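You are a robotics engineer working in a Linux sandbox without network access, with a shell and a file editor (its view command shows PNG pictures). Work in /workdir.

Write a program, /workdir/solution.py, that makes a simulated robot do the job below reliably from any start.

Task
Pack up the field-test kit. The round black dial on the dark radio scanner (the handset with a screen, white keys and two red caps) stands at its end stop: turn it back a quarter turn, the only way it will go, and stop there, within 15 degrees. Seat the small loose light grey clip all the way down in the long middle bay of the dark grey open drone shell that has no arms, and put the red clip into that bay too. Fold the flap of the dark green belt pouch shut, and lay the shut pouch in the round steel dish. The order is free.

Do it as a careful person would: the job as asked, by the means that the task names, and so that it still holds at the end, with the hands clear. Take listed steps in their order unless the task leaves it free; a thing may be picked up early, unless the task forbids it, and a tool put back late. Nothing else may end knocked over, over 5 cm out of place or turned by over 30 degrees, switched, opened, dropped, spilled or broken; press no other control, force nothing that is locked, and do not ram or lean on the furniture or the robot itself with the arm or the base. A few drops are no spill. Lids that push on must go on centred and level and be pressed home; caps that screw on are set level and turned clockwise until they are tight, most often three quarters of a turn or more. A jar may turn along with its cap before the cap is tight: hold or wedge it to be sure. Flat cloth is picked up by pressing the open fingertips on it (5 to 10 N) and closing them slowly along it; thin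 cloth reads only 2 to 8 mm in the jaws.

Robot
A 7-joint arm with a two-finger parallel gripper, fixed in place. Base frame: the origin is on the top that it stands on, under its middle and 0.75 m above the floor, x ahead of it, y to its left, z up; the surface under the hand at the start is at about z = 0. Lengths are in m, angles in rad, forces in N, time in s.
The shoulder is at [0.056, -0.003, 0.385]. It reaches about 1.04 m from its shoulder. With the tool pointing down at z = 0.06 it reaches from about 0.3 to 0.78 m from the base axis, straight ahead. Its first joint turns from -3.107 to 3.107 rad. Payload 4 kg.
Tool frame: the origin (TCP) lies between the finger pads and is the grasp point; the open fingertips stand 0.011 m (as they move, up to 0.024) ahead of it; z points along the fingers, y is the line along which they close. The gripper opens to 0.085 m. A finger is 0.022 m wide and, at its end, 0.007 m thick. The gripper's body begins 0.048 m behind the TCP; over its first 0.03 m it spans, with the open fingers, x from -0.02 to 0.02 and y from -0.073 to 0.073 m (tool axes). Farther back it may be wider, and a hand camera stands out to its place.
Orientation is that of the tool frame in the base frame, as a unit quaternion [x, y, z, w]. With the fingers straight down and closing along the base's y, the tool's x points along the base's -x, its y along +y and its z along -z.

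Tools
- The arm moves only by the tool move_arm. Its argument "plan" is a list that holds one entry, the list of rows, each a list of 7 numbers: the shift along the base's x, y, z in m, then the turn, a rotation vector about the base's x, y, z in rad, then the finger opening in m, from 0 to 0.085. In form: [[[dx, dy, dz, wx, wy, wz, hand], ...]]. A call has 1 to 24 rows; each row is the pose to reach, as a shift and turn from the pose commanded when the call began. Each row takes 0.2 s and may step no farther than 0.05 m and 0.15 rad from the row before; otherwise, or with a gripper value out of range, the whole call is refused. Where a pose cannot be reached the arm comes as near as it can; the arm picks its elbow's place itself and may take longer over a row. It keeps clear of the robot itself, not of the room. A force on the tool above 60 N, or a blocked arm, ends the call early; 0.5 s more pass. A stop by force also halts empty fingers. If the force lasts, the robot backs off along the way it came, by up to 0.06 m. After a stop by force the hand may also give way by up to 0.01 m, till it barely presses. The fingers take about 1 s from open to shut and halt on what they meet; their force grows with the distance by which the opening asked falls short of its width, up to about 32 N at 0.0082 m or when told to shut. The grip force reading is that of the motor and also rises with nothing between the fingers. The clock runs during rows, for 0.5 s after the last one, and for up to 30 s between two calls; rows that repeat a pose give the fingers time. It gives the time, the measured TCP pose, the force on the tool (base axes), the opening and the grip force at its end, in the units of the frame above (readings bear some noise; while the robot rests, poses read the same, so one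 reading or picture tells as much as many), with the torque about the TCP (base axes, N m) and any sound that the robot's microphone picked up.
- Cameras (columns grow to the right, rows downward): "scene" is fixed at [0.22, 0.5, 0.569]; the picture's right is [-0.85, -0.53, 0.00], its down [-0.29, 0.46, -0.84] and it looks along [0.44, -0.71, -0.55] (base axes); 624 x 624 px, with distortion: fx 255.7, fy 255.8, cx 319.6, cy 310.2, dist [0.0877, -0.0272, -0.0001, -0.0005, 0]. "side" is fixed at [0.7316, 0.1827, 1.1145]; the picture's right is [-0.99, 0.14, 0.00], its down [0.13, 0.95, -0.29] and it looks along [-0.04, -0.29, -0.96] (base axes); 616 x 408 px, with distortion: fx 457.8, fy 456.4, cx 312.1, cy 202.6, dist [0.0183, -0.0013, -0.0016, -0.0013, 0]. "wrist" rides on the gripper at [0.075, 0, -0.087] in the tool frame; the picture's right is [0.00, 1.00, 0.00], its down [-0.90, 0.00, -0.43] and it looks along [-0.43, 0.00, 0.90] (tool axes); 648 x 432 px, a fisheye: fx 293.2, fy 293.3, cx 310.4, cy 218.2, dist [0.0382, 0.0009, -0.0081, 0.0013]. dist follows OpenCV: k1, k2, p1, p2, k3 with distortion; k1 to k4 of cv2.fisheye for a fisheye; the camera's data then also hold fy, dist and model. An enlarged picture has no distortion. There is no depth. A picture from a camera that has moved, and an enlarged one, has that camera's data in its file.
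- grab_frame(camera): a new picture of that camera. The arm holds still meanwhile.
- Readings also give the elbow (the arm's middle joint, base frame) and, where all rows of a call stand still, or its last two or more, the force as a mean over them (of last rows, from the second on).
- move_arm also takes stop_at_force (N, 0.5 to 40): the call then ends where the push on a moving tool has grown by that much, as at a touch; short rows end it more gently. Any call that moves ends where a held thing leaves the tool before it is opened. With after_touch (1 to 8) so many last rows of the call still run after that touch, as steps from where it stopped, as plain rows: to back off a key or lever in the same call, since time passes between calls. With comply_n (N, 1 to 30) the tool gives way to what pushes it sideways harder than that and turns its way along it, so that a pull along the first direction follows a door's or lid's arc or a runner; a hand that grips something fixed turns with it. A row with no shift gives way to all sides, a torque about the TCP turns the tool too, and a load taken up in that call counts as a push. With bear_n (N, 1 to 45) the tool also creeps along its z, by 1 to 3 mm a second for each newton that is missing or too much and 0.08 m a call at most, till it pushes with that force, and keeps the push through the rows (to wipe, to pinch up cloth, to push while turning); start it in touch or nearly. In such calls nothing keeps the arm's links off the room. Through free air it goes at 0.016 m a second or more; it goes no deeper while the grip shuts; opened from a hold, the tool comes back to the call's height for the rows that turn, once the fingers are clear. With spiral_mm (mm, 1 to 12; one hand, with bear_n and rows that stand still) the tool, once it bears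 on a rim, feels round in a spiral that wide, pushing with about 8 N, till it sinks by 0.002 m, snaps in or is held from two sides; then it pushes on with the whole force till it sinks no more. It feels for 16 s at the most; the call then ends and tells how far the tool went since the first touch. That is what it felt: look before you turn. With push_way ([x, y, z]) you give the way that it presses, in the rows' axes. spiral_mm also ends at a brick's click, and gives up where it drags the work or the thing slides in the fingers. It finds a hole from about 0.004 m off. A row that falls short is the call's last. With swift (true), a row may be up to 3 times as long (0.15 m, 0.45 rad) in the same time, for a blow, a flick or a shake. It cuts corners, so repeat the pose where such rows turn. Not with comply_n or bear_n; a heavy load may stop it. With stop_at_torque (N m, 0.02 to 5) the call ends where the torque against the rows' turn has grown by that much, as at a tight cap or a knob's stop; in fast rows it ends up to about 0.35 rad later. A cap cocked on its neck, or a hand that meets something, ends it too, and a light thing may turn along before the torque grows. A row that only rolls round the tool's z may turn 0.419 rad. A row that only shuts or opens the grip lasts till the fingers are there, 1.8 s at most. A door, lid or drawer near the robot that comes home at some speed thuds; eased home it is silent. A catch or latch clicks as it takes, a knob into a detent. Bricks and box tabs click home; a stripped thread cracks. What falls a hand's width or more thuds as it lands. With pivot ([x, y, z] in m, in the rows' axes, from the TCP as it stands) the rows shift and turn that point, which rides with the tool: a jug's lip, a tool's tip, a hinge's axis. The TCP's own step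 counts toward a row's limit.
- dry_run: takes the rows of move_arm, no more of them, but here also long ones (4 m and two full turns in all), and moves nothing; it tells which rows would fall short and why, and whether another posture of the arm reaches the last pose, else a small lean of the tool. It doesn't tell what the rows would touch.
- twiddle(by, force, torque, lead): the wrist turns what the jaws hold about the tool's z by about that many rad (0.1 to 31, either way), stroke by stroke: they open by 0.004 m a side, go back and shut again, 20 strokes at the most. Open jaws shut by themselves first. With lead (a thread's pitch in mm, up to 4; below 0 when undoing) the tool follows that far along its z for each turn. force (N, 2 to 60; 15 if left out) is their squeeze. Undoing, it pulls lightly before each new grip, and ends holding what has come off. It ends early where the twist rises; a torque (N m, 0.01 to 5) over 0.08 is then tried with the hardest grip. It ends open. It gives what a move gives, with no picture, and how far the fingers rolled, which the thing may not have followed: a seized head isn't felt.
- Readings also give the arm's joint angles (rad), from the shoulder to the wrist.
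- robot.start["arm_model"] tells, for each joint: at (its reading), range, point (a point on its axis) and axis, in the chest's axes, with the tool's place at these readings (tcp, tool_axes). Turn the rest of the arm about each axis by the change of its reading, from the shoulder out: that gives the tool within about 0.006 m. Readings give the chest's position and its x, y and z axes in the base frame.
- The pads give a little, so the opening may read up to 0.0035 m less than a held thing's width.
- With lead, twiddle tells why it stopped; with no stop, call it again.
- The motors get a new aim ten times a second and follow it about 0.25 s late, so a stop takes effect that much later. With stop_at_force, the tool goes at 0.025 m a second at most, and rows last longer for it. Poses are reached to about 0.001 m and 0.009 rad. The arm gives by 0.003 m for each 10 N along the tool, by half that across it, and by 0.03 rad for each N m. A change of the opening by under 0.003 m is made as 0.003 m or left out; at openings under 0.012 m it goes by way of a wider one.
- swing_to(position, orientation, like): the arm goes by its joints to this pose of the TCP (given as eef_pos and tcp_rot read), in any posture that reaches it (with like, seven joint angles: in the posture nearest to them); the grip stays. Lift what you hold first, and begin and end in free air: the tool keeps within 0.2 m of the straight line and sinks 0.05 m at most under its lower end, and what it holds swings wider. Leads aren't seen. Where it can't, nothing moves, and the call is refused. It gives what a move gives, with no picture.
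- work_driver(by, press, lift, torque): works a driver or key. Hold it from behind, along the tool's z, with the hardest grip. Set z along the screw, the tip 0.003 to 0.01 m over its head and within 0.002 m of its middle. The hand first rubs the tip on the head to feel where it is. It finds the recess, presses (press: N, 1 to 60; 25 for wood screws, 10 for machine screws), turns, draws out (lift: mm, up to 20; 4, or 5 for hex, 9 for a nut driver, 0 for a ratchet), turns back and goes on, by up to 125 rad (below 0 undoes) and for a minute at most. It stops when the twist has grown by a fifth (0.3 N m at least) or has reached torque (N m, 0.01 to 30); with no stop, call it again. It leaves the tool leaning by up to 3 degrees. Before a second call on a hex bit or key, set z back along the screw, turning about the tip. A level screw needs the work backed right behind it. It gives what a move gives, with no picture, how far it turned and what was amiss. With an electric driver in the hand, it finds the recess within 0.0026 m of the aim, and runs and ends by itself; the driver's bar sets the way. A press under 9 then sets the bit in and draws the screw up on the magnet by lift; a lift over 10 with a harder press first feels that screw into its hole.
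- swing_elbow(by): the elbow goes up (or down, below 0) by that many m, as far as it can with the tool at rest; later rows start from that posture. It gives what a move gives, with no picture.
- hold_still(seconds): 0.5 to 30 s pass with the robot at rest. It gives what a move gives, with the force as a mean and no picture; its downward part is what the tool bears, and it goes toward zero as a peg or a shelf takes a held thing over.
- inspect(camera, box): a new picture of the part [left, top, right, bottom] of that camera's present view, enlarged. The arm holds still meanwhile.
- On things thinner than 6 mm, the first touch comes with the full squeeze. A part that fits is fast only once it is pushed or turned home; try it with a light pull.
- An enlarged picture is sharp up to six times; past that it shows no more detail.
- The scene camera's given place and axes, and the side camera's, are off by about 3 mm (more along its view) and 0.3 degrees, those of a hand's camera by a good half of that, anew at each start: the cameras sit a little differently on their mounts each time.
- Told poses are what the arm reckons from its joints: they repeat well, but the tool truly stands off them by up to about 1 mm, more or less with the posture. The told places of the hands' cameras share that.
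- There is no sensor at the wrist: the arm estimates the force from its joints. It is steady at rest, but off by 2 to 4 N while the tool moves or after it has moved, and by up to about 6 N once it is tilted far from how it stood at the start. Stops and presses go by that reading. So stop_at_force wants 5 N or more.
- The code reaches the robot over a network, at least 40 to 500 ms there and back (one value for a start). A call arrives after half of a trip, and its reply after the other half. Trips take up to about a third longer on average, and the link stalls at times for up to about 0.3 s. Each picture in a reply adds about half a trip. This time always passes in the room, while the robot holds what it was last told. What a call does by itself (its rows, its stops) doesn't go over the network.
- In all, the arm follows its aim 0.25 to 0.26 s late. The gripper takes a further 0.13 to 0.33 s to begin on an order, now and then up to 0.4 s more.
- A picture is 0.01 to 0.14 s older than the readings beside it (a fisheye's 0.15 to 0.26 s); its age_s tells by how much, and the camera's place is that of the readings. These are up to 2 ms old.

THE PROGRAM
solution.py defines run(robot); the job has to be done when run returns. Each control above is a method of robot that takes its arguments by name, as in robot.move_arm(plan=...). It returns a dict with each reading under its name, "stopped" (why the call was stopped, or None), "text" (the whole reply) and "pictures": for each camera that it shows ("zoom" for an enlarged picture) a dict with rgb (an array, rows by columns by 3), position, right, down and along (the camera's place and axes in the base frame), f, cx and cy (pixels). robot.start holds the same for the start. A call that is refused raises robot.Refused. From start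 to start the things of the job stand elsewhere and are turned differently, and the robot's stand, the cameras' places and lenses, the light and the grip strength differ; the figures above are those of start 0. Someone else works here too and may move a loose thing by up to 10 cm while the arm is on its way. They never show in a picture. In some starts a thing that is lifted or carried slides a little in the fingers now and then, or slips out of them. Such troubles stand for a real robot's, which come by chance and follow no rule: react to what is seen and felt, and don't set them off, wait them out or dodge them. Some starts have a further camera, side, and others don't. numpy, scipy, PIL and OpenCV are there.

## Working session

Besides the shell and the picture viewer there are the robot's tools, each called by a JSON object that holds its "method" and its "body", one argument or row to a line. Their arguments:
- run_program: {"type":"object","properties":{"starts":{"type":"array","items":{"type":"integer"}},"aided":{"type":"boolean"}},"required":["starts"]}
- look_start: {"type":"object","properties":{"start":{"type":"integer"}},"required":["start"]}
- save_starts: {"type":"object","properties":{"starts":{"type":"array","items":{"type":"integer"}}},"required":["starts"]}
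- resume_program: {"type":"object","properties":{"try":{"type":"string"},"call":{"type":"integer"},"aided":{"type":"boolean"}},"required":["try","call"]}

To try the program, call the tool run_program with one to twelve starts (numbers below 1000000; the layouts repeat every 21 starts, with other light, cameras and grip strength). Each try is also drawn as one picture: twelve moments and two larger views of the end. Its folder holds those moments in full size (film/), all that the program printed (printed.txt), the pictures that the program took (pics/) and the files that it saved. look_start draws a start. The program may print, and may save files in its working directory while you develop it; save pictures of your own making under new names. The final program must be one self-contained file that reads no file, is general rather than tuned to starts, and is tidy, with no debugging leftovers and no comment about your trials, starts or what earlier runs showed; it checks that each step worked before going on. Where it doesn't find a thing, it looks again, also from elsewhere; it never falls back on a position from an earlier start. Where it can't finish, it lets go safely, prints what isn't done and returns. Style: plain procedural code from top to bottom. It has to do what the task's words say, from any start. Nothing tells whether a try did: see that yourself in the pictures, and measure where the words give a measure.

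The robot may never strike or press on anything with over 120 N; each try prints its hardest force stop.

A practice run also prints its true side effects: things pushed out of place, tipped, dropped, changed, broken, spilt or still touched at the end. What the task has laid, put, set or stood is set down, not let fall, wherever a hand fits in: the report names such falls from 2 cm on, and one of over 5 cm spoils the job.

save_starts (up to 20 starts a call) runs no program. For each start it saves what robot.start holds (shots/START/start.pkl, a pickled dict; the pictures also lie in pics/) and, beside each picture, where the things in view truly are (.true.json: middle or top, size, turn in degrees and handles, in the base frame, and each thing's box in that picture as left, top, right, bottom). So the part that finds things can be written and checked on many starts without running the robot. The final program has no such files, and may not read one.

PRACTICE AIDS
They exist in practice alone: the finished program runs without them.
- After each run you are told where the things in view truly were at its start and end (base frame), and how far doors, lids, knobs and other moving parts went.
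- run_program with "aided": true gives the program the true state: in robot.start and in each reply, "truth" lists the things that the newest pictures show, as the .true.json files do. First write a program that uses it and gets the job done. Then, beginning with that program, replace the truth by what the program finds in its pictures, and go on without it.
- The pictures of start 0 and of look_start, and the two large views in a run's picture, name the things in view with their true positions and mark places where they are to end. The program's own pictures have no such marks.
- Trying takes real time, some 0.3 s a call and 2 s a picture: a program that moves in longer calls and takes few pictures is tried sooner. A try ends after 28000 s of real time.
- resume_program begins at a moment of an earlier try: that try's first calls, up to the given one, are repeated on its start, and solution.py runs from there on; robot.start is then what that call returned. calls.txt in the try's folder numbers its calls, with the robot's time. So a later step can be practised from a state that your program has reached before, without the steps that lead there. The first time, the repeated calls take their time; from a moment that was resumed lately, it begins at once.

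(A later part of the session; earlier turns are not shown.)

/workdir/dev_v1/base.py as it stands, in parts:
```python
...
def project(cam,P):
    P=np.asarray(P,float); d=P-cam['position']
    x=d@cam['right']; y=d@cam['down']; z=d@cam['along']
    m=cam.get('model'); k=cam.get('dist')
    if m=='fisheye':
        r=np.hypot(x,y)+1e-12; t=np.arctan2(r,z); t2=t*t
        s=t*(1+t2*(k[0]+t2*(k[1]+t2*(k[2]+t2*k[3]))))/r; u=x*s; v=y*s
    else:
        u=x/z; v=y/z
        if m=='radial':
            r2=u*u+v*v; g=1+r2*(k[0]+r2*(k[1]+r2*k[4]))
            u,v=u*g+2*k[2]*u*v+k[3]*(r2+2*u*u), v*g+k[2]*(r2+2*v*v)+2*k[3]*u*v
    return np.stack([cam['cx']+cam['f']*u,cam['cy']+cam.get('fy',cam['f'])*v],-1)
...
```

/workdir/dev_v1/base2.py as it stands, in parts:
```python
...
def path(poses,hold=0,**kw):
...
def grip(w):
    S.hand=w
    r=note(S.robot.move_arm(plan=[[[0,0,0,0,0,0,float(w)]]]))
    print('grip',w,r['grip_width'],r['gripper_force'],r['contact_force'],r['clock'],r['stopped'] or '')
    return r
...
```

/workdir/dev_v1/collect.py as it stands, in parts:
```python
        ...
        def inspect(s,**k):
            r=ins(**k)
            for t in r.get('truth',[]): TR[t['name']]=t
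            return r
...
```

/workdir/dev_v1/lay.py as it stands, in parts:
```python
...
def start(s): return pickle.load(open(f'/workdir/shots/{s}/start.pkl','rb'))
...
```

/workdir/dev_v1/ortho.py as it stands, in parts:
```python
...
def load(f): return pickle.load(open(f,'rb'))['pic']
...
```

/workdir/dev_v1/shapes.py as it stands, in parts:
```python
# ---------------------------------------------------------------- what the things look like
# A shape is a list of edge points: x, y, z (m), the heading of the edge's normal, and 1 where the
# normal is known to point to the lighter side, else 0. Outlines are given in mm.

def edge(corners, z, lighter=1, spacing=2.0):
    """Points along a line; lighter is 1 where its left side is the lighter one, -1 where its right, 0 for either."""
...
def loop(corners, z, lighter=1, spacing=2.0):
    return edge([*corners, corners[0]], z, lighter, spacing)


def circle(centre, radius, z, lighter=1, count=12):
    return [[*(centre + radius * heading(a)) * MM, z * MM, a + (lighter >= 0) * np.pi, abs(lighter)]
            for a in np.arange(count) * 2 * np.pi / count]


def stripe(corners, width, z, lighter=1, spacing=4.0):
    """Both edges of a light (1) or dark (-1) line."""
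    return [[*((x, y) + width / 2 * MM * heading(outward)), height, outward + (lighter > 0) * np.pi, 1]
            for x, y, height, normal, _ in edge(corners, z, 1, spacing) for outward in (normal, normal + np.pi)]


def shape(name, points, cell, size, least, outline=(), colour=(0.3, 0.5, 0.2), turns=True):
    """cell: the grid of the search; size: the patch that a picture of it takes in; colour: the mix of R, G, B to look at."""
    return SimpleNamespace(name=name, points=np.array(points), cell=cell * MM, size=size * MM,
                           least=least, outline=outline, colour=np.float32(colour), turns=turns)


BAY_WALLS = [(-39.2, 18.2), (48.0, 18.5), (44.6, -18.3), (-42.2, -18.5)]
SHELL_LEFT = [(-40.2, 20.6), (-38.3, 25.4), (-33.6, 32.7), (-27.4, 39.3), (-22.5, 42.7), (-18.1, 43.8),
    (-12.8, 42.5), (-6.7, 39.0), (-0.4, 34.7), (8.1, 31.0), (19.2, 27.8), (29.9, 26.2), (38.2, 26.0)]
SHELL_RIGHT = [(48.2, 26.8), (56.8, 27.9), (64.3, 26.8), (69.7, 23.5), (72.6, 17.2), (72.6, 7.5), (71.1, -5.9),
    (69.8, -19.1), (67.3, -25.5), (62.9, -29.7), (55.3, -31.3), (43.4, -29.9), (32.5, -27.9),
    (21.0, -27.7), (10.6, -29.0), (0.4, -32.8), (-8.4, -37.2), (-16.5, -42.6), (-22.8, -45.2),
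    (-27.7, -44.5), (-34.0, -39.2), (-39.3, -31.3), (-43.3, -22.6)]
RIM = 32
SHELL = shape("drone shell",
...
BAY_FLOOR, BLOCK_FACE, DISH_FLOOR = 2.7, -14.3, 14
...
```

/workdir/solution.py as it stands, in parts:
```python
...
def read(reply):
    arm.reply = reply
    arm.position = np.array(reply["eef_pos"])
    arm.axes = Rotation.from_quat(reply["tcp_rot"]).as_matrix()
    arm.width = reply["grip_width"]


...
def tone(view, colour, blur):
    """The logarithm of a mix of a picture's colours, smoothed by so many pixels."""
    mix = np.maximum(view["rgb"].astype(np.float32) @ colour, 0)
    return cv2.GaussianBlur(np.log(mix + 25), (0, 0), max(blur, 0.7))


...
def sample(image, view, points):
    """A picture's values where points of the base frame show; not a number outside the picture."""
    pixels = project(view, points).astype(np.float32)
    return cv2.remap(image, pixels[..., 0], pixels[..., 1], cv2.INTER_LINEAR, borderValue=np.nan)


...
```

```bash
cd /workdir/dev && cat > motion.py <<'E'
from types import SimpleNamespace

import cv2
import numpy as np
from scipy.spatial.transform import Rotation

MM = 0.001
DEG = np.pi / 180

SHOULDER = np.array([0.06, 0.0, 0.385])
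UPPER_ARM, FOREARM, HAND = 0.4208, 0.3143, 0.3095
WIDE, PAD_WIDTH, PAD_THICKNESS, FINGER_THICKNESS = 85, 22, 6.7, 13
TRAVEL = 0.15

arm = SimpleNamespace()


# ---------------------------------------------------------------- poses
# A pose is a 4 x 4 matrix in metres. The hand's pose has its origin at the TCP, x toward the camera and z back
# along the fingers, so that a hand that points down is upright. Sizes of things and openings are in mm.

def heading(angle):
    return np.array([np.cos(angle), np.sin(angle)])


def turn(angle):
    return np.array([[np.cos(angle), -np.sin(angle)], [np.sin(angle), np.cos(angle)]])


def nearest(angle, reference=0.0, period=2 * np.pi):
    """The angle, give or take whole periods, that lies nearest to the reference."""
    return reference + (angle - reference + period / 2) % period - period / 2


def frame(position, yaw=0.0, lean=(0, 0)):
    """The pose that is turned by yaw, and then tipped so that its underside points toward lean."""
    pose = np.eye(4)
    pose[:3, :3] = (Rotation.from_rotvec([lean[1], -lean[0], 0]) * Rotation.from_euler("z", yaw)).as_matrix()
    pose[:3, 3] = position
    return pose


def offset(x, y, z, yaw=0.0, lean=(0, 0)):
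    return frame(np.array([x, y, z]) * MM, yaw, lean)


def raised(pose, height):
    return frame([0, 0, height]) @ pose


def placed(pose, points):
    return np.asarray(points) @ pose[:3, :3].T + pose[:3, 3]


def apart(pose, other):
    return np.linalg.norm(pose[:3, 3] - other[:3, 3])


def bearing(pose):
    return np.arctan2(pose[1, 3] - SHOULDER[1], pose[0, 3] - SHOULDER[0])


def lean_of(pose):
    across = np.hypot(*pose[:2, 2])
    return -pose[:2, 2] / max(across, 1e-9) * np.arctan2(across, pose[2, 2])


def yaw_of(pose):
    """A pose's yaw, within half a turn of its bearing."""
    side = frame([0, 0, 0], 0, -lean_of(pose)) @ pose[:, 0]
    return nearest(np.arctan2(side[1], side[0]), bearing(pose))


def twist(pose):
    return abs(yaw_of(pose) - bearing(pose))


def tilt(pose):
    return np.linalg.norm(lean_of(pose))


def tips_at(pose, opening):
    """The hand's pose that brings the middle between its fingertips to a pose."""
    return pose @ offset(0, 0, np.sqrt(57.5 ** 2 - (opening / 2 - 5.5) ** 2) - 33)


def wrist_of(hand):
    return placed(hand, [0, 0, HAND]) - SHOULDER


def posture(hand):
    """Joint angles for a pose of the hand, with the elbow straight up and the wrist least twisted."""
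    wrist = wrist_of(hand)
    span = min(np.linalg.norm(wrist), UPPER_ARM + FOREARM - 0.002)
    swivel = np.arctan2(wrist[1], wrist[0])
    elbow = np.arccos((span ** 2 - UPPER_ARM ** 2 - FOREARM ** 2) / (2 * UPPER_ARM * FOREARM))
    lift = np.arctan2(np.hypot(*wrist[:2]), wrist[2]) - np.arctan2(
        FOREARM * np.sin(elbow), UPPER_ARM + FOREARM * np.cos(elbow))
    forearm = Rotation.from_euler("ZY", [swivel, lift + elbow])
    a, b, c = (forearm.inv() * Rotation.from_matrix(hand[:3, :3] * [1, -1, -1])).as_euler("ZYZ")
    wrists = [(nearest(-a), b, nearest(np.pi - c)), (nearest(np.pi - a), -b, nearest(-c))]
    return [swivel, lift, 0.0, elbow, *min(wrists, key=lambda w: abs(w[0]) + abs(w[2]))]


# ---------------------------------------------------------------- moving

def hand_in(reply):
    hand = frame(reply["eef_pos"])
    hand[:3, :3] = Rotation.from_quat(reply["tcp_rot"]).as_matrix() * [1, -1, -1]
    return hand


def arrived(reply, goal):
    """Takes in a reply, and tells whether the hand has come to the goal."""
    arm.hand, arm.width = hand_in(reply), reply["grip_width"] / MM
    there = not reply.get("stopped") and apart(arm.hand, goal) < 6 * MM
    arm.aim = goal if there else arm.hand
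    return there


def follow(poses, **options):
    for first in range(0, len(poses), 24):
        part = poses[first:first + 24]
        rows = [[*(pose - arm.aim)[:3, 3], *Rotation.from_matrix(pose[:3, :3] @ arm.aim[:3, :3].T).as_rotvec(),
                 arm.opening * MM] for pose in part]
        if not arrived(arm.robot.move_arm(plan=[np.array(rows).tolist()], **options), part[-1]):
            return False
    return True


def move(goal, step=0.025, **options):
    """A straight move; tells whether it came to its end."""
    begin, end = (np.array([*pose[:3, 3], yaw_of(pose), *lean_of(pose)]) for pose in (arm.aim, goal))
    count = int(np.ceil(max(apart(arm.aim, goal) / step, np.linalg.norm((end - begin)[3:]) / 0.13, 1)))
    return follow([frame(way[:3], way[3], way[4:]) for way in np.linspace(begin, end, count + 1)[1:]], **options)


def feel_to(goal, force=8, step=0.004):
    """Goes gently to a pose and stops at a touch. Gives how far short of it the hand ended."""
    move(goal, step, stop_at_force=force)
    return apart(arm.hand, goal)


def rise(height=TRAVEL):
    if arm.aim[2, 3] < height - MM:
        move(raised(arm.aim, height - arm.aim[2, 3]))


def travel(goal):
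    """Takes the empty hand up, over and down to a pose, with the elbow high."""
    rise()
    above = raised(goal, max(0, TRAVEL - goal[2, 3]))
    try:
        there = arrived(arm.robot.swing_to(position=above[:3, 3].tolist(), like=np.array(posture(above)).tolist(),
                                           orientation=Rotation.from_matrix(above[:3, :3] * [1, -1, -1]).as_quat().tolist()), above)
    except arm.robot.Refused:
        there = move(above)
    return there and (goal[2, 3] >= TRAVEL or move(goal))


def set_fingers(opening):
    """Opens or shuts the fingers, and gives how wide they then stand."""
    if opening != arm.opening:
        arm.opening = opening
        arrived(arm.robot.move_arm(plan=[[[0, 0, 0, 0, 0, 0, float(opening * MM)]]]), arm.aim)
    return arm.width


# ---------------------------------------------------------------- pictures

def project(view, points):
    """Pixels of points of the base frame in a picture."""
    rays = points - view["position"]
    x, y, z = rays @ view["right"], rays @ view["down"], rays @ view["along"]
    if view.get("model") == "fisheye":
        radius = np.hypot(x, y) + 1e-12
        angle = np.arctan2(radius, z)
        scale = angle * np.polyval([*view["dist"][3::-1], 1], angle ** 2) / radius
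    else:
        scale = 1 / np.maximum(z, 1e-6)
    return np.stack([view["cx"] + view["f"] * x * scale, view["cy"] + view.get("fy", view["f"]) * y * scale], -1)


def enlarge(box):
    view = dict(arm.robot.inspect(camera="wrist", box=[int(side) for side in box])["pictures"]["zoom"])
    view["hand"] = arm.hand[:3, :3]
    view["position"] = view["position"] + view["hand"] @ arm.mount_error
    return view


def picture(point, size):
    """An enlarged picture from the hand, of a patch of that size round a point."""
    camera = arm.robot.start["pictures"]["wrist"]
    point = placed(hand_in(arm.robot.start) @ np.linalg.inv(arm.hand), point)
    corner = np.array(camera["rgb"].shape[1::-1])
    middle = np.clip(project(camera, point), 0, corner)
    half = min(size / 2 / np.linalg.norm(point - camera["position"]), 0.8) * camera["f"]
    return enlarge([*np.maximum(middle - half, 0), *np.minimum(middle + half, corner)])
E
python3 - <<'E'
import re
s=open('/workdir/dev_v1/shapes.py').read()
head=s[:s.index('def shape(')]
head=head.replace('''# A shape is a list of edge points: x, y, z (m), the heading of the edge's normal, and 1 where the
# normal is known to point to the lighter side, else 0. Outlines are given in mm.''','''# A shape is what a thing shows as it rests on one of its sides. Its points lie on edges: x, y, z (m), the
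# heading of the edge's normal, and 1 where the normal is known to point to the lighter side, else 0.''')
shell=s[s.index('BAY_WALLS ='):s.index('RIM = 32')]
open('/workdir/dev/shapes.py','w').write(head+'''def shape(points, outline=(), grip=None, width=None):
    """The outline is the thing's footprint. The fingertips take it at the point grip, along its y, where it has that width."""
    points = np.array(points)
    return SimpleNamespace(points=points, top=points[:, 2].max(), outline=outline, grip=grip, width=width)


def clip_shapes(outline, height, grip, width):
    """A clip is a prism: it stands on either end, or lies on one of its sides."""
    corners = np.array(outline)
    shapes = [shape(loop(outline, height), outline, grip, width),
              shape(loop(corners[::-1] * [-1, 1], height), corners * [-1, 1], (-grip[0], *grip[1:]), width)]
    hull = cv2.convexHull(np.float32(corners))[:, 0]
    for a, b in zip(hull, np.roll(hull, -1, 0)):
        if np.linalg.norm(b - a) > 8:
            x, z = ((np.array(loop(outline, 0, spacing=0.2))[:, :2] / MM - a) @ turn(np.arctan2(*(b - a)[::-1]))).T
            x -= (x.min() + x.max()) / 2
            ridge = [(along, z[abs(x - along) < 0.8].max()) for along in np.linspace(x.min() + 0.5, x.max() - 0.5, 11)]
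            ends = [[along * MM, side * height / 2 * MM, level * MM, -side * np.pi / 2, 1] for along, level in ridge for side in (-1, 1)]
            footprint = [(x.min(), height / 2), (x.min(), -height / 2), (x.max(), -height / 2), (x.max(), height / 2)]
            shapes.append(shape(ends + edge(footprint[:2], ridge[0][1]) + edge(footprint[2:], ridge[-1][1]),
                                footprint, (0, 0, z.max() - 9), height))
    return shapes


def plain(r, g, b):
    return 0.3 * r + 0.5 * g + 0.2 * b


def bluish(r, g, b):
    return b + 0.3 * (g - r)


def reddish(r, g, b):
    return (r + g) / 2 * np.clip((r - g - 20) / 15, 0, 1)


def thing(name, shapes, cell, size, least, colour=plain, carried=False):
    """cell: the grid of the search; size: the patch that a picture takes in; least: the share of its edges that must show."""
    return SimpleNamespace(name=name, shapes=shapes, shape=shapes[0], pose=None, cell=cell * MM, size=size * MM,
                           least=least, colour=colour, carried=carried)


'''+shell+'''RIM, BAY_FLOOR, BAY_SIDE, BAY_END, BLOCK_FACE = 32, 2.7, 17.4, 45.3, -14.3
SHELL = thing("drone shell", [shape(stripe(BAY_WALLS, 1.9, RIM) + stripe(SHELL_LEFT, 2.2, RIM, spacing=6)
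                                    + stripe(SHELL_RIGHT, 2.2, RIM, spacing=6), SHELL_LEFT + SHELL_RIGHT)],
              cell=2, size=150, least=0.5)

GREY_OUTLINE = [(-12.1, 8.5), (-10.2, -8.6), (-2.4, -8.7), (-2.4, -4.4), (12.2, -4.3), (11, 8.4)]
GREY = thing("grey clip", clip_shapes(GREY_OUTLINE, 19, grip=(0, 0, 11), width=17.3),
             cell=1.2, size=70, least=0.7, colour=bluish, carried=True)

RED_OUTLINE = [(-13, -8.5), (-1, -13.4), (-1, -2.9), (13.4, -2.4), (13.5, 6.1), (-1.1, 6.4), (-1.3, 13.5), (-7, 13.3),
               (-7.1, 9.8), (-13.5, 10.1)]
RED = thing("red clip", clip_shapes(RED_OUTLINE, 21.3, grip=(13.4, 1.8, 14), width=8.7),
            cell=1.4, size=70, least=0.55, colour=reddish, carried=True)

HINGE, POUCH_MIDDLE = (51.5, 2), 2.5
POUCH = thing("pouch", [shape(stripe([(-30, -14.7), (-12.3, 0), (-30, 14.7)], 1.0, 31, spacing=2.5) + circle((29, 0), 6, 31, 0, 10)
                              + edge([(-40, 21.7), (48, 21.7)], 31, 0, 5) + edge([(-40, -21.7), (48, -21.7)], 31, 0, 5),
                              [(-50, -24), (53, -24), (53, 24), (-50, 24)], width=40)],
              cell=1.6, size=150, least=0.55, carried=True)

DISH_FLOOR = 14
DISH = thing("dish", [shape(circle((0, 0), 74.8, 42, 0, 60) + circle((0, 0), 63, DISH_FLOOR, 0, 30))],
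             cell=2, size=210, least=0.45)

KEYS = [(-33, -17), (-42.3, -17), (-23.7, -17), (-33, -25.2), (-33, -8.8)]
DIAL_AXIS = (-30.3, 24.6)
SCANNER = thing("scanner", [shape(sum((circle(key, 3.1, 33, 1, 8) for key in KEYS), []) + circle(DIAL_AXIS, 7, 42, 1, 12)
                                  + loop([(-15.2, -32), (52, -32), (52, 21.2), (-15.2, 21.2)], 26, 0, 6))],
                cell=1.8, size=150, least=0.5)

DIAL_MARKS = [[7.4 * heading(angle), 8.6 * heading(angle)] for angle in np.arange(-54, 55, 18) * DEG]
DIAL = thing("dial", [shape(circle((0, 0), 7.05, 42, 1, 36) + sum((stripe(mark, 1.0, 42, spacing=0.4) for mark in DIAL_MARKS), []),
                            width=22)],
             cell=0.3, size=45, least=0.7)
''')
E
cat > match.py <<'E'


# ---------------------------------------------------------------- matching shapes to pictures
# A fit may change: a shape's shift (0 to 2) and turn (3 to 5) in its own axes, and the camera's place on the hand (6 to 8).

LEVEL, IN_HAND, ANYHOW, MOUNT = [0, 1, 5], [0, 2, 4], [0, 1, 2, 3, 4, 5], [6, 7, 8]


def tone(view, colour, blur):
    """The logarithm of a mix of a picture's colours, smoothed by so many pixels."""
    mix = np.maximum(colour(*np.moveaxis(view["rgb"].astype(np.float32), 2, 0)), 0)
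    return cv2.GaussianBlur(np.log(mix + 25), (0, 0), max(blur, 0.7))


def pixel_size(view, point):
    return np.linalg.norm(point - view["position"]) / view["f"]


def sample(image, view, points):
    """A picture's values where points of the base frame show; not a number outside the picture."""
    pixels = project(view, points).astype(np.float32)
    return cv2.remap(image, pixels[..., 0], pixels[..., 1], cv2.INTER_LINEAR, borderValue=np.nan)


def edge_offsets(view, image, points, normals, signed, reach):
    """For each point: how far along its normal the best edge lies, and how clear that edge is (0 to 1)."""
    pixel = pixel_size(view, points.mean(0))
    step = max(pixel / 2, reach / 12)
    steps = np.arange(-np.ceil(reach / step) - 2, np.ceil(reach / step) + 3) * step
    profile = sample(image, view, points[:, None] + steps[:, None] * normals[:, None])
    slope = np.nan_to_num(profile[:, 2:] - profile[:, :-2])
    slope = np.where(signed[:, None], slope, np.abs(slope))
    before, middle, after = slope[:, :-2], slope[:, 1:-1], slope[:, 2:]
    peaks = np.where((middle > before) & (middle >= after) & (middle > 0), middle, 0)
    best = np.arange(len(points)), np.argmax(peaks * np.exp(-(steps[2:-2] / reach) ** 2), axis=1)
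    between = (after[best] - before[best]) / np.maximum(4 * middle[best] - 2 * (before[best] + after[best]), 1e-6)
    contrast = peaks[best] / (2 * step) * pixel
    return steps[2:-2][best[1]] + np.clip(between, -0.5, 0.5) * step, contrast ** 2 / (contrast ** 2 + 0.015 ** 2)


def fit(thing, shape, pose, views, free=LEVEL):
    """Draws a shape onto the edges in the pictures. The match holds its pose and the share of its edges that show there."""
    mount = np.zeros(3)
    middle = placed(pose, [0, 0, shape.top])
    grain = max(*(pixel_size(view, middle) for view in views), 0.35 * MM)
    images = [tone(view, thing.colour, 0.3 * MM / pixel_size(view, middle)) for view in views]
    damping = np.diag(np.repeat([1e-3, 1e-6, 1e-3], 3)[free])
    for reach in np.geomspace(1.5 * thing.cell if free == LEVEL else 4 * MM, 2 * grain, 7):
        points, axes = placed(pose, shape.points[:, :3]), pose[:3, :3]
        normals = heading(shape.points[:, 3]).T @ axes[:, :2].T
        terms, edges = [], []
        for view, image in zip(views, images):
            view = {**view, "position": view["position"] + view["hand"] @ mount}
            rays = points - view["position"]
            shift = normals - np.outer(np.sum(normals * rays, 1) / (rays @ axes[:, 2]), axes[:, 2])
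            terms.append(np.c_[shift @ axes, np.cross(points - pose[:3, 3], shift) @ axes, -shift @ view["hand"]])
            edges.append(edge_offsets(view, image, points, normals, shape.points[:, 4] > 0, reach))
        terms, (offsets, weights) = np.vstack(terms)[:, free], np.hstack(edges)
        change, misses = np.zeros(9), offsets
        for _ in range(5):
            weighted = terms.T * weights / (1 + (misses / (0.4 * reach)) ** 2)
            change[free] = np.linalg.solve(weighted @ terms + damping, weighted @ offsets)
            misses = offsets - terms @ change[free]
        pose, mount = pose @ frame(change[:3], change[5], (-change[4], change[3])), mount + change[6:]
    return SimpleNamespace(shape=shape, pose=pose, mount=mount, share=np.mean(weights * np.exp(-(misses / (1.2 * grain)) ** 4)))


def candidates(thing, shape, views, ground, radius, count=3):
    """The poses on a square of a plane at which the edges in the pictures best agree with a shape."""
    extent = np.hypot(*shape.points[:, :2].T).max()
    margin, inner = int(extent / thing.cell) + 2, 2 * int(radius / thing.cell) + 1
    fine = 2 if thing.cell > 0.6 * MM else 1
    side = inner + 2 * margin
    ticks = (np.arange(side * fine) - (side * fine - 1) / 2) * thing.cell / fine
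    levels = shape.top + np.round((shape.points[:, 2] - shape.top) / (3 * MM)) * 3 * MM
    answers = {}
    for level in np.unique(levels):
        plane = placed(ground, np.dstack(np.broadcast_arrays(ticks, ticks[:, None], level)))
        slope, room = np.zeros(plane.shape[:2], np.complex64), np.zeros(plane.shape[:2])
        for view in views:
            scale = view["f"] * abs(view["along"][2]) / abs(view["position"][2] - level)
            image = sample(tone(view, thing.colour, 0.5 * thing.cell / fine * scale), view, plane)
            inside = cv2.distanceTransform(np.isfinite(image).astype(np.uint8), cv2.DIST_L1, 3) - 2
            gradient = (cv2.Sobel(image, -1, 1, 0) + 1j * cv2.Sobel(image, -1, 0, 1)) / 8
            slope, room = np.where(inside > room, gradient, slope), np.maximum(inside, room)
        strength, direction = np.abs(slope) ** 2 / (np.abs(slope) ** 2 + 0.03 ** 2), np.angle(slope)
        for k in range(16):
            answer = np.float32(strength * np.maximum(np.cos(direction - k * np.pi / 8), 0) ** 4)
            answers[level, k, 1] = cv2.dilate(answer, np.ones((fine, fine)))[fine - 1::fine, fine - 1::fine].copy()
        for k in range(16):
            answers[level, k, 0] = np.maximum(answers[level, k, 1], answers[level, (k + 8) % 16, 1])
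    best, best_yaw = np.full((inner, inner), -1, np.float32), np.zeros((inner, inner))
    for yaw in np.arange(0, 2 * np.pi, 1.3 * thing.cell / extent) if thing is not DISH else [0.0]:
        total = np.zeros_like(best)
        cells = np.rint(shape.points[:, :2] @ turn(yaw).T / thing.cell).astype(int) + margin
        for (column, row), level, (normal, signed) in zip(cells, levels, shape.points[:, 3:]):
            total += answers[level, round((normal + yaw) / (np.pi / 8)) % 16, signed][row:row + inner, column:column + inner]
        best_yaw[total > best] = yaw
        best = np.maximum(best, total)
    poses = []
    for _ in range(count):
        row, column = np.unravel_index(np.argmax(best), best.shape)
        poses.append(ground @ frame([*((np.array([column, row]) - inner // 2) * thing.cell), 0], best_yaw[row, column]))
        cv2.circle(best, (int(column), int(row)), max(2, int(0.3 * extent / thing.cell)), -1, -1)
    return poses
E
cat > lib.py <<'E'
import sys; sys.path.insert(0,'/workdir/dev')
for _f in ('motion','shapes','match'): exec(compile(open(f'/workdir/dev/{_f}.py').read(),_f,'exec'))
import time,glob,json,re,pickle
np.set_printoptions(precision=2,suppress=True,linewidth=200)
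def zooms(run):
    ins=[int(l.split()[0]) for l in open(f'/workdir/runs/{run}/calls.txt') if 'inspect' in l]
    return dict(zip(ins,sorted(glob.glob(f'/workdir/runs/{run}/pics/*_zoom.png'))))
def view_of(run,call,mount=(0,0,0)):
    f=zooms(run)[call]; v=json.load(open(f[:-3]+'json')); v={k:(np.array(x) if isinstance(x,list) else x) for k,x in v.items()}
    v['rgb']=cv2.imread(f)[:,:,::-1].copy(); v['hand']=np.eye(3); v['position']=v['position']+np.array(mount)*MM; return v
def show(pose): return f"{np.round(pose[:3,3]*1e3,1).tolist()} y{np.degrees(nearest(yaw_of(pose))):.0f} t{np.degrees(tilt(pose)):.0f}"
def overlay(view,shape,pose,size=500,gamma=1.0):
    im=(255*(view['rgb'][:,:,::-1]/255.)**gamma).astype(np.uint8); s=size/max(im.shape[:2]); im=cv2.resize(im,None,fx=s,fy=s,interpolation=cv2.INTER_AREA)
    for x,y in project(view,placed(pose,shape.points[:,:3]))*s: cv2.circle(im,(int(x*16),int(y*16)),24,(0,255,0),-1,cv2.LINE_AA,4)
    return im
def tile(ims,n):
    H=max(i.shape[0] for i in ims); W=max(i.shape[1] for i in ims); M=np.zeros(((len(ims)+n-1)//n*H,n*W,3),np.uint8)
    for k,i in enumerate(ims): M[(k//n)*H:(k//n)*H+i.shape[0],(k%n)*W:(k%n)*W+i.shape[1]]=i
    return M
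E
cat > /tmp/t.py <<'E'
exec(open('/workdir/dev/lib.py').read())
for t in (GREY,RED): print([(len(s.points),round(s.top*1e3,1),np.round(np.ptp(s.outline,axis=0),1).tolist()) for s in t.shapes])
ims=[]
# held pouch, start 3 and 7 and 1
for run,tcp,yaw in (('013_start3',(998.7,-39.7,92.1),177.5),('013_start7',(926.9,-95.3,90.8),173.7)):
    v=view_of(run,47); d=(yaw-180)*DEG
    nominal=frame(np.array(tcp)*MM+[*(heading(d)*(0.0203*np.sin(52*DEG)+0.015+0.0025)),-0.0203*np.cos(52*DEG)-0.023],yaw*DEG)
    t0=time.time()
    ms=[fit(POUCH,POUCH.shape,nominal@offset(20,0,31,0,(a*DEG,0))@offset(-20,0,-31),[v],IN_HAND) for a in range(-50,51,10)]
    m=max(ms,key=lambda m:m.share); print(run,show(nominal),[round(float(k.share),2) for k in ms],show(m.pose),lean_of(m.pose)/DEG,time.time()-t0)
    ims.append(overlay(v,POUCH.shape,m.pose,800)[100:500,200:600])
# tumbled red
for run,call,p in (('013_start8',122,(0.498,-0.013,0)),('013_start2',96,(0.645,-0.065,0.0027)),('013_start5',95,(0.645,-0.065,0.0027)),('013_start9',None,None),('013_start3',96,(0.645,-0.065,0.0027)),('013_start4',95,(0.645,-0.065,0.0027))):
    if call is None: continue
    v=view_of(run,call); t0=time.time()
    ms=[max((fit(RED,s,c,[v]) for c in candidates(RED,s,[v],frame(p),0.03)),key=lambda m:m.share) for s in RED.shapes]
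    m=max(ms,key=lambda m:m.share); print(run,[round(float(k.share),2) for k in ms],show(m.pose),time.time()-t0)
    ims.append(overlay(v,m.shape,m.pose,400))
cv2.imwrite('/tmp/a.png',tile(ims,4))
E
python3 /tmp/t.py
```

```text
[(40, np.float64(19.0), [24.3, 17.2]), (40, np.float64(19.0), [24.3, 17.2]), (42, np.float64(22.9), [18.1, 19.0]), (42, np.float64(19.2), [25.2, 19.0]), (42, np.float64(23.0), [18.0, 19.0]), (42, np.float64(17.2), [24.3, 19.0])]
[(50, np.float64(21.3), [27.0, 26.9]), (50, np.float64(21.3), [27.0, 26.9]), (44, np.float64(24.7), [29.6, 21.3]), (44, np.float64(25.9), [29.8, 21.3]), (44, np.float64(27.0), [26.9, 21.3]), (44, np.float64(24.9), [29.6, 21.3]), (44, np.float64(26.9), [26.9, 21.3])]
013_start3 [1032.2, -41.2, 56.6] y178 t0 [0.45, 0.45, 0.35, 0.52, 0.52, 0.53, 0.53, 0.39, 0.36, 0.31, 0.25] [1029.1, -41.0, 58.4] y178 t9 [-8.65  0.38] 0.13487982749938965
013_start7 [960.2, -99.0, 55.3] y174 t0 [0.42, 0.39, 0.4, 0.49, 0.49, 0.51, 0.51, 0.42, 0.39, 0.32, 0.29] [959.8, -98.9, 54.1] y174 t6 [-6.22  0.69] 0.1381697654724121
013_start8 [0.4, 0.48, 0.38, 0.39, 0.63, 0.38, 0.6] [477.2, -17.3, 0.0] y97 t0 0.7582926750183105
013_start2 [0.36, 0.43, 0.5, 0.62, 0.76, 0.61, 0.8] [644.1, -65.5, 2.7] y142 t0 0.780780553817749
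013_start5 [0.37, 0.27, 0.53, 0.58, 0.82, 0.6, 0.82] [649.4, -63.2, 2.7] y-40 t0 0.8484659194946289
013_start3 [0.32, 0.36, 0.4, 0.5, 0.67, 0.52, 0.73] [648.1, -58.8, 2.7] y129 t0 0.8225281238555908
013_start4 [0.56, 0.44, 0.3, 0.39, 0.36, 0.48, 0.31] [646.5, -64.2, 2.7] y-134 t0 0.8371505737304688
```

View /tmp/a.png

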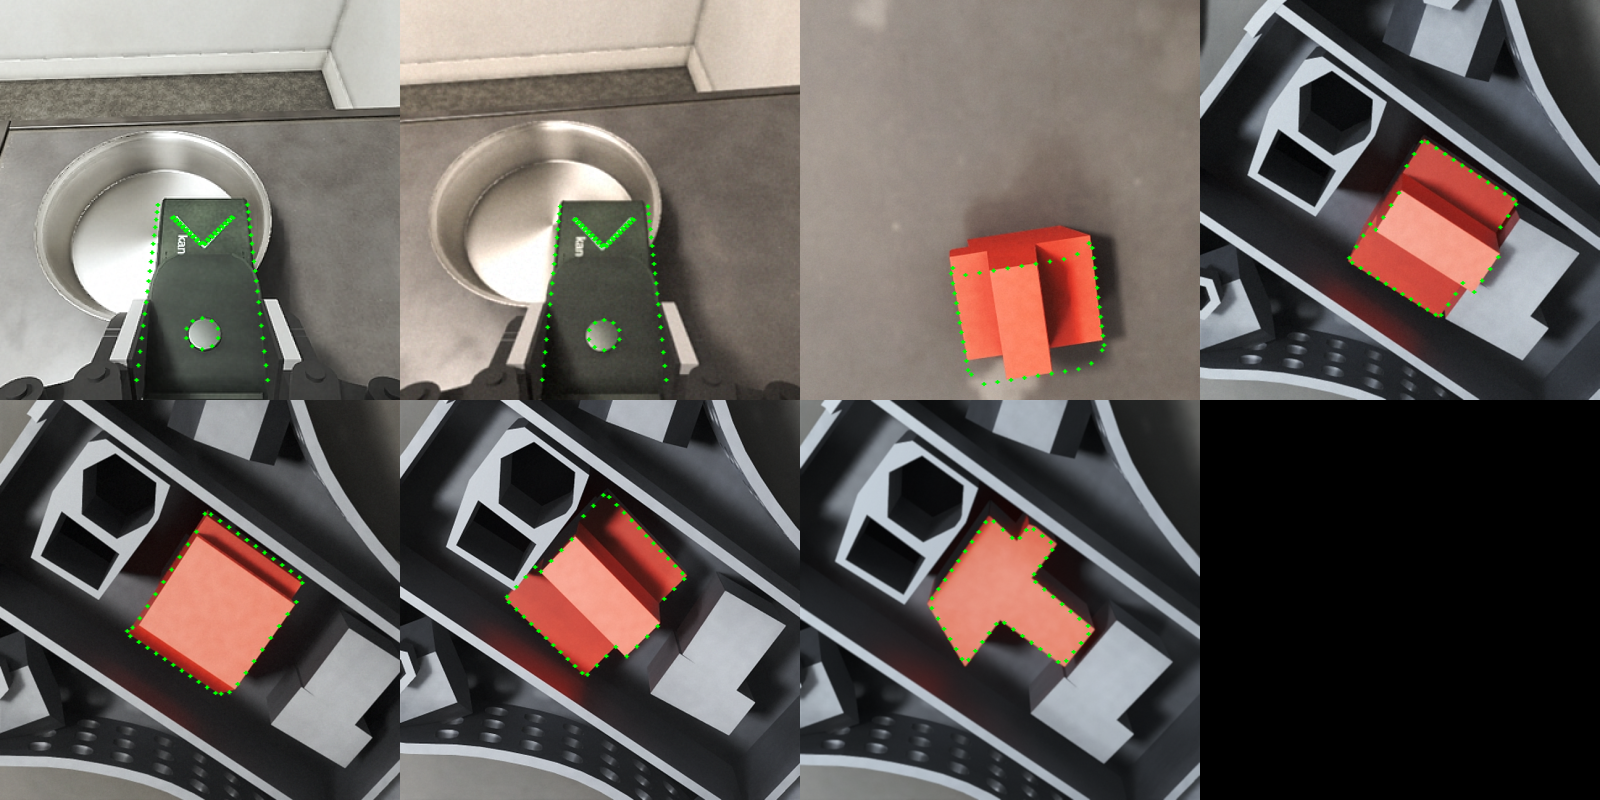

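```bash
cd /workdir; ls; ls dev dev_v1; cat build.sh; cat dev/head.py; cat dev/motion.py
```

```text
build.sh
dev
dev_v1
pics
runs
shots
solution.py
start0
dev:
base.py
base2.py
collect.py
data.py
debug.py
e1.py
exp.py
exp0.py
head.py
kin.py
lay.py
lg.sh
lib.py
m1.png
m2.png
match.py
mont.py
motion.py
mounts.pkl
ortho.py
pc.py
shapes.py
summ.py
t.py
t1.py
t2.py
t3.py
t4.py
t5.py
task.py
tile.py

dev_v1:
base.py
base2.py
collect.py
data.py
debug.py
e1.py
exp.py
exp0.py
head.py
kin.py
lay.py
lg.sh
lib.py
m1.png
m2.png
match.py
mont.py
motion.py
mounts.pkl
ortho.py
pc.py
shapes.py
summ.py
t.py
t1.py
t2.py
t3.py
t4.py
t5.py
task.py
tile.py
#!/bin/sh
# ./build.sh [d|x]   d: with debug log; x: dev/exp.py replaces run()
cd /workdir/dev
cat head.py motion.py shapes.py match.py task.py > ../solution.py
[ "$1" = x ] && cat exp.py >> ../solution.py
[ -n "$1" ] && cat debug.py >> ../solution.py
python3 -c "compile(open('../solution.py').read(),'s','exec')"
"""Packs up the field-test kit: pouch shut and in the dish, both clips in the bay, dial a quarter turn back."""
from types import SimpleNamespace

import cv2
import numpy as np
from scipy.spatial.transform import Rotation

MM = 0.001
DEG = np.pi / 180

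SHOULDER = np.array([0.06, 0.0, 0.385])
UPPER_ARM, FOREARM, HAND = 0.4208, 0.3143, 0.3095
WIDE, PAD_WIDTH, PAD_THICKNESS, FINGER_THICKNESS = 85, 22, 6.7, 13
TRAVEL = 0.15

arm = SimpleNamespace()


# ---------------------------------------------------------------- poses
# A pose is a 4 x 4 matrix in metres. The hand's pose has its origin at the TCP, x toward the camera and z back
# along the fingers, so that a hand that points down is upright. Sizes of things and openings are in mm.

def heading(angle):
    return np.array([np.cos(angle), np.sin(angle)])


def turn(angle):
    return np.array([[np.cos(angle), -np.sin(angle)], [np.sin(angle), np.cos(angle)]])


def nearest(angle, reference=0.0, period=2 * np.pi):
    """The angle, give or take whole periods, that lies nearest to the reference."""
    return reference + (angle - reference + period / 2) % period - period / 2


def frame(position, yaw=0.0, lean=(0, 0)):
    """The pose that is turned by yaw, and then tipped so that its underside points toward lean."""
    pose = np.eye(4)
    pose[:3, :3] = (Rotation.from_rotvec([lean[1], -lean[0], 0]) * Rotation.from_euler("z", yaw)).as_matrix()
    pose[:3, 3] = position
    return pose


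def offset(x, y, z, yaw=0.0, lean=(0, 0)):
    return frame(np.array([x, y, z]) * MM, yaw, lean)


def raised(pose, height):
    return frame([0, 0, height]) @ pose


def placed(pose, points):
    return np.asarray(points) @ pose[:3, :3].T + pose[:3, 3]


def apart(pose, other):
    return np.linalg.norm(pose[:3, 3] - other[:3, 3])


def bearing(pose):
    return np.arctan2(pose[1, 3] - SHOULDER[1], pose[0, 3] - SHOULDER[0])


def lean_of(pose):
    across = np.hypot(*pose[:2, 2])
    return -pose[:2, 2] / max(across, 1e-9) * np.arctan2(across, pose[2, 2])


def yaw_of(pose):
    """A pose's yaw, within half a turn of its bearing."""
    side = frame([0, 0, 0], 0, -lean_of(pose)) @ pose[:, 0]
    return nearest(np.arctan2(side[1], side[0]), bearing(pose))


def twist(pose):
    return abs(yaw_of(pose) - bearing(pose))


def tilt(pose):
    return np.linalg.norm(lean_of(pose))


def tips_at(pose, opening):
    """The hand's pose that brings the middle between its fingertips to a pose."""
    return pose @ offset(0, 0, np.sqrt(57.5 ** 2 - (opening / 2 - 5.5) ** 2) - 33)


def wrist_of(hand):
    return placed(hand, [0, 0, HAND]) - SHOULDER


def posture(hand):
    """Joint angles for a pose of the hand, with the elbow straight up and the wrist least twisted."""
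    wrist = wrist_of(hand)
    span = min(np.linalg.norm(wrist), UPPER_ARM + FOREARM - 0.002)
    swivel = np.arctan2(wrist[1], wrist[0])
    elbow = np.arccos((span ** 2 - UPPER_ARM ** 2 - FOREARM ** 2) / (2 * UPPER_ARM * FOREARM))
    lift = np.arctan2(np.hypot(*wrist[:2]), wrist[2]) - np.arctan2(
        FOREARM * np.sin(elbow), UPPER_ARM + FOREARM * np.cos(elbow))
    forearm = Rotation.from_euler("ZY", [swivel, lift + elbow])
    a, b, c = (forearm.inv() * Rotation.from_matrix(hand[:3, :3] * [1, -1, -1])).as_euler("ZYZ")
    wrists = [(nearest(-a), b, nearest(np.pi - c)), (nearest(np.pi - a), -b, nearest(-c))]
    return [swivel, lift, 0.0, elbow, *min(wrists, key=lambda w: abs(w[0]) + abs(w[2]))]


# ---------------------------------------------------------------- moving

def hand_in(reply):
    hand = frame(reply["eef_pos"])
    hand[:3, :3] = Rotation.from_quat(reply["tcp_rot"]).as_matrix() * [1, -1, -1]
    return hand


def arrived(reply, goal):
    """Takes in a reply, and tells whether the hand has come to the goal."""
    arm.hand, arm.width = hand_in(reply), reply["grip_width"] / MM
    there = not reply.get("stopped") and apart(arm.hand, goal) < 6 * MM
    arm.aim = goal if there else arm.hand
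    return there


def follow(poses, **options):
    for first in range(0, len(poses), 24):
        part = poses[first:first + 24]
        rows = [[*(pose - arm.aim)[:3, 3], *Rotation.from_matrix(pose[:3, :3] @ arm.aim[:3, :3].T).as_rotvec(),
                 arm.opening * MM] for pose in part]
        if not arrived(arm.robot.move_arm(plan=[np.array(rows).tolist()], **options), part[-1]):
            return False
    return True


def move(goal, step=0.025, **options):
    """A straight move; tells whether it came to its end."""
    begin, end = (np.array([*pose[:3, 3], yaw_of(pose), *lean_of(pose)]) for pose in (arm.aim, goal))
    count = int(np.ceil(max(apart(arm.aim, goal) / step, np.linalg.norm((end - begin)[3:]) / 0.13, 1)))
    return follow([frame(way[:3], way[3], way[4:]) for way in np.linspace(begin, end, count + 1)[1:]], **options)


def feel_to(goal, force=8, step=0.004):
    """Goes gently to a pose and stops at a touch. Gives how far short of it the hand ended."""
    move(goal, step, stop_at_force=force)
    return apart(arm.hand, goal)


def rise(height=TRAVEL):
    if arm.aim[2, 3] < height - MM:
        move(raised(arm.aim, height - arm.aim[2, 3]))


def travel(goal):
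    """Takes the empty hand up, over and down to a pose, with the elbow high."""
    rise()
    above = raised(goal, max(0, TRAVEL - goal[2, 3]))
    try:
        there = arrived(arm.robot.swing_to(position=above[:3, 3].tolist(), like=np.array(posture(above)).tolist(),
                                           orientation=Rotation.from_matrix(above[:3, :3] * [1, -1, -1]).as_quat().tolist()), above)
    except arm.robot.Refused:
        there = move(above)
    return there and (goal[2, 3] >= TRAVEL or move(goal))


def set_fingers(opening):
    """Opens or shuts the fingers, and gives how wide they then stand."""
    if opening != arm.opening:
        arm.opening = opening
        arrived(arm.robot.move_arm(plan=[[[0, 0, 0, 0, 0, 0, float(opening * MM)]]]), arm.aim)
    return arm.width


# ---------------------------------------------------------------- pictures

def project(view, points):
    """Pixels of points of the base frame in a picture."""
    rays = points - view["position"]
    x, y, z = rays @ view["right"], rays @ view["down"], rays @ view["along"]
    if view.get("model") == "fisheye":
        radius = np.hypot(x, y) + 1e-12
        angle = np.arctan2(radius, z)
        scale = angle * np.polyval([*view["dist"][3::-1], 1], angle ** 2) / radius
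    else:
        scale = 1 / np.maximum(z, 1e-6)
    return np.stack([view["cx"] + view["f"] * x * scale, view["cy"] + view.get("fy", view["f"]) * y * scale], -1)


def enlarge(box):
    view = dict(arm.robot.inspect(camera="wrist", box=[int(side) for side in box])["pictures"]["zoom"])
    view["hand"] = arm.hand[:3, :3]
    view["position"] = view["position"] + view["hand"] @ arm.mount_error
    return view


def picture(point, size):
    """An enlarged picture from the hand, of a patch of that size round a point."""
    camera = arm.robot.start["pictures"]["wrist"]
    point = placed(hand_in(arm.robot.start) @ np.linalg.inv(arm.hand), point)
    corner = np.array(camera["rgb"].shape[1::-1])
    middle = np.clip(project(camera, point), 0, corner)
    half = min(size / 2 / np.linalg.norm(point - camera["position"]), 0.8) * camera["f"]
    return enlarge([*np.maximum(middle - half, 0), *np.minimum(middle + half, corner)])
```

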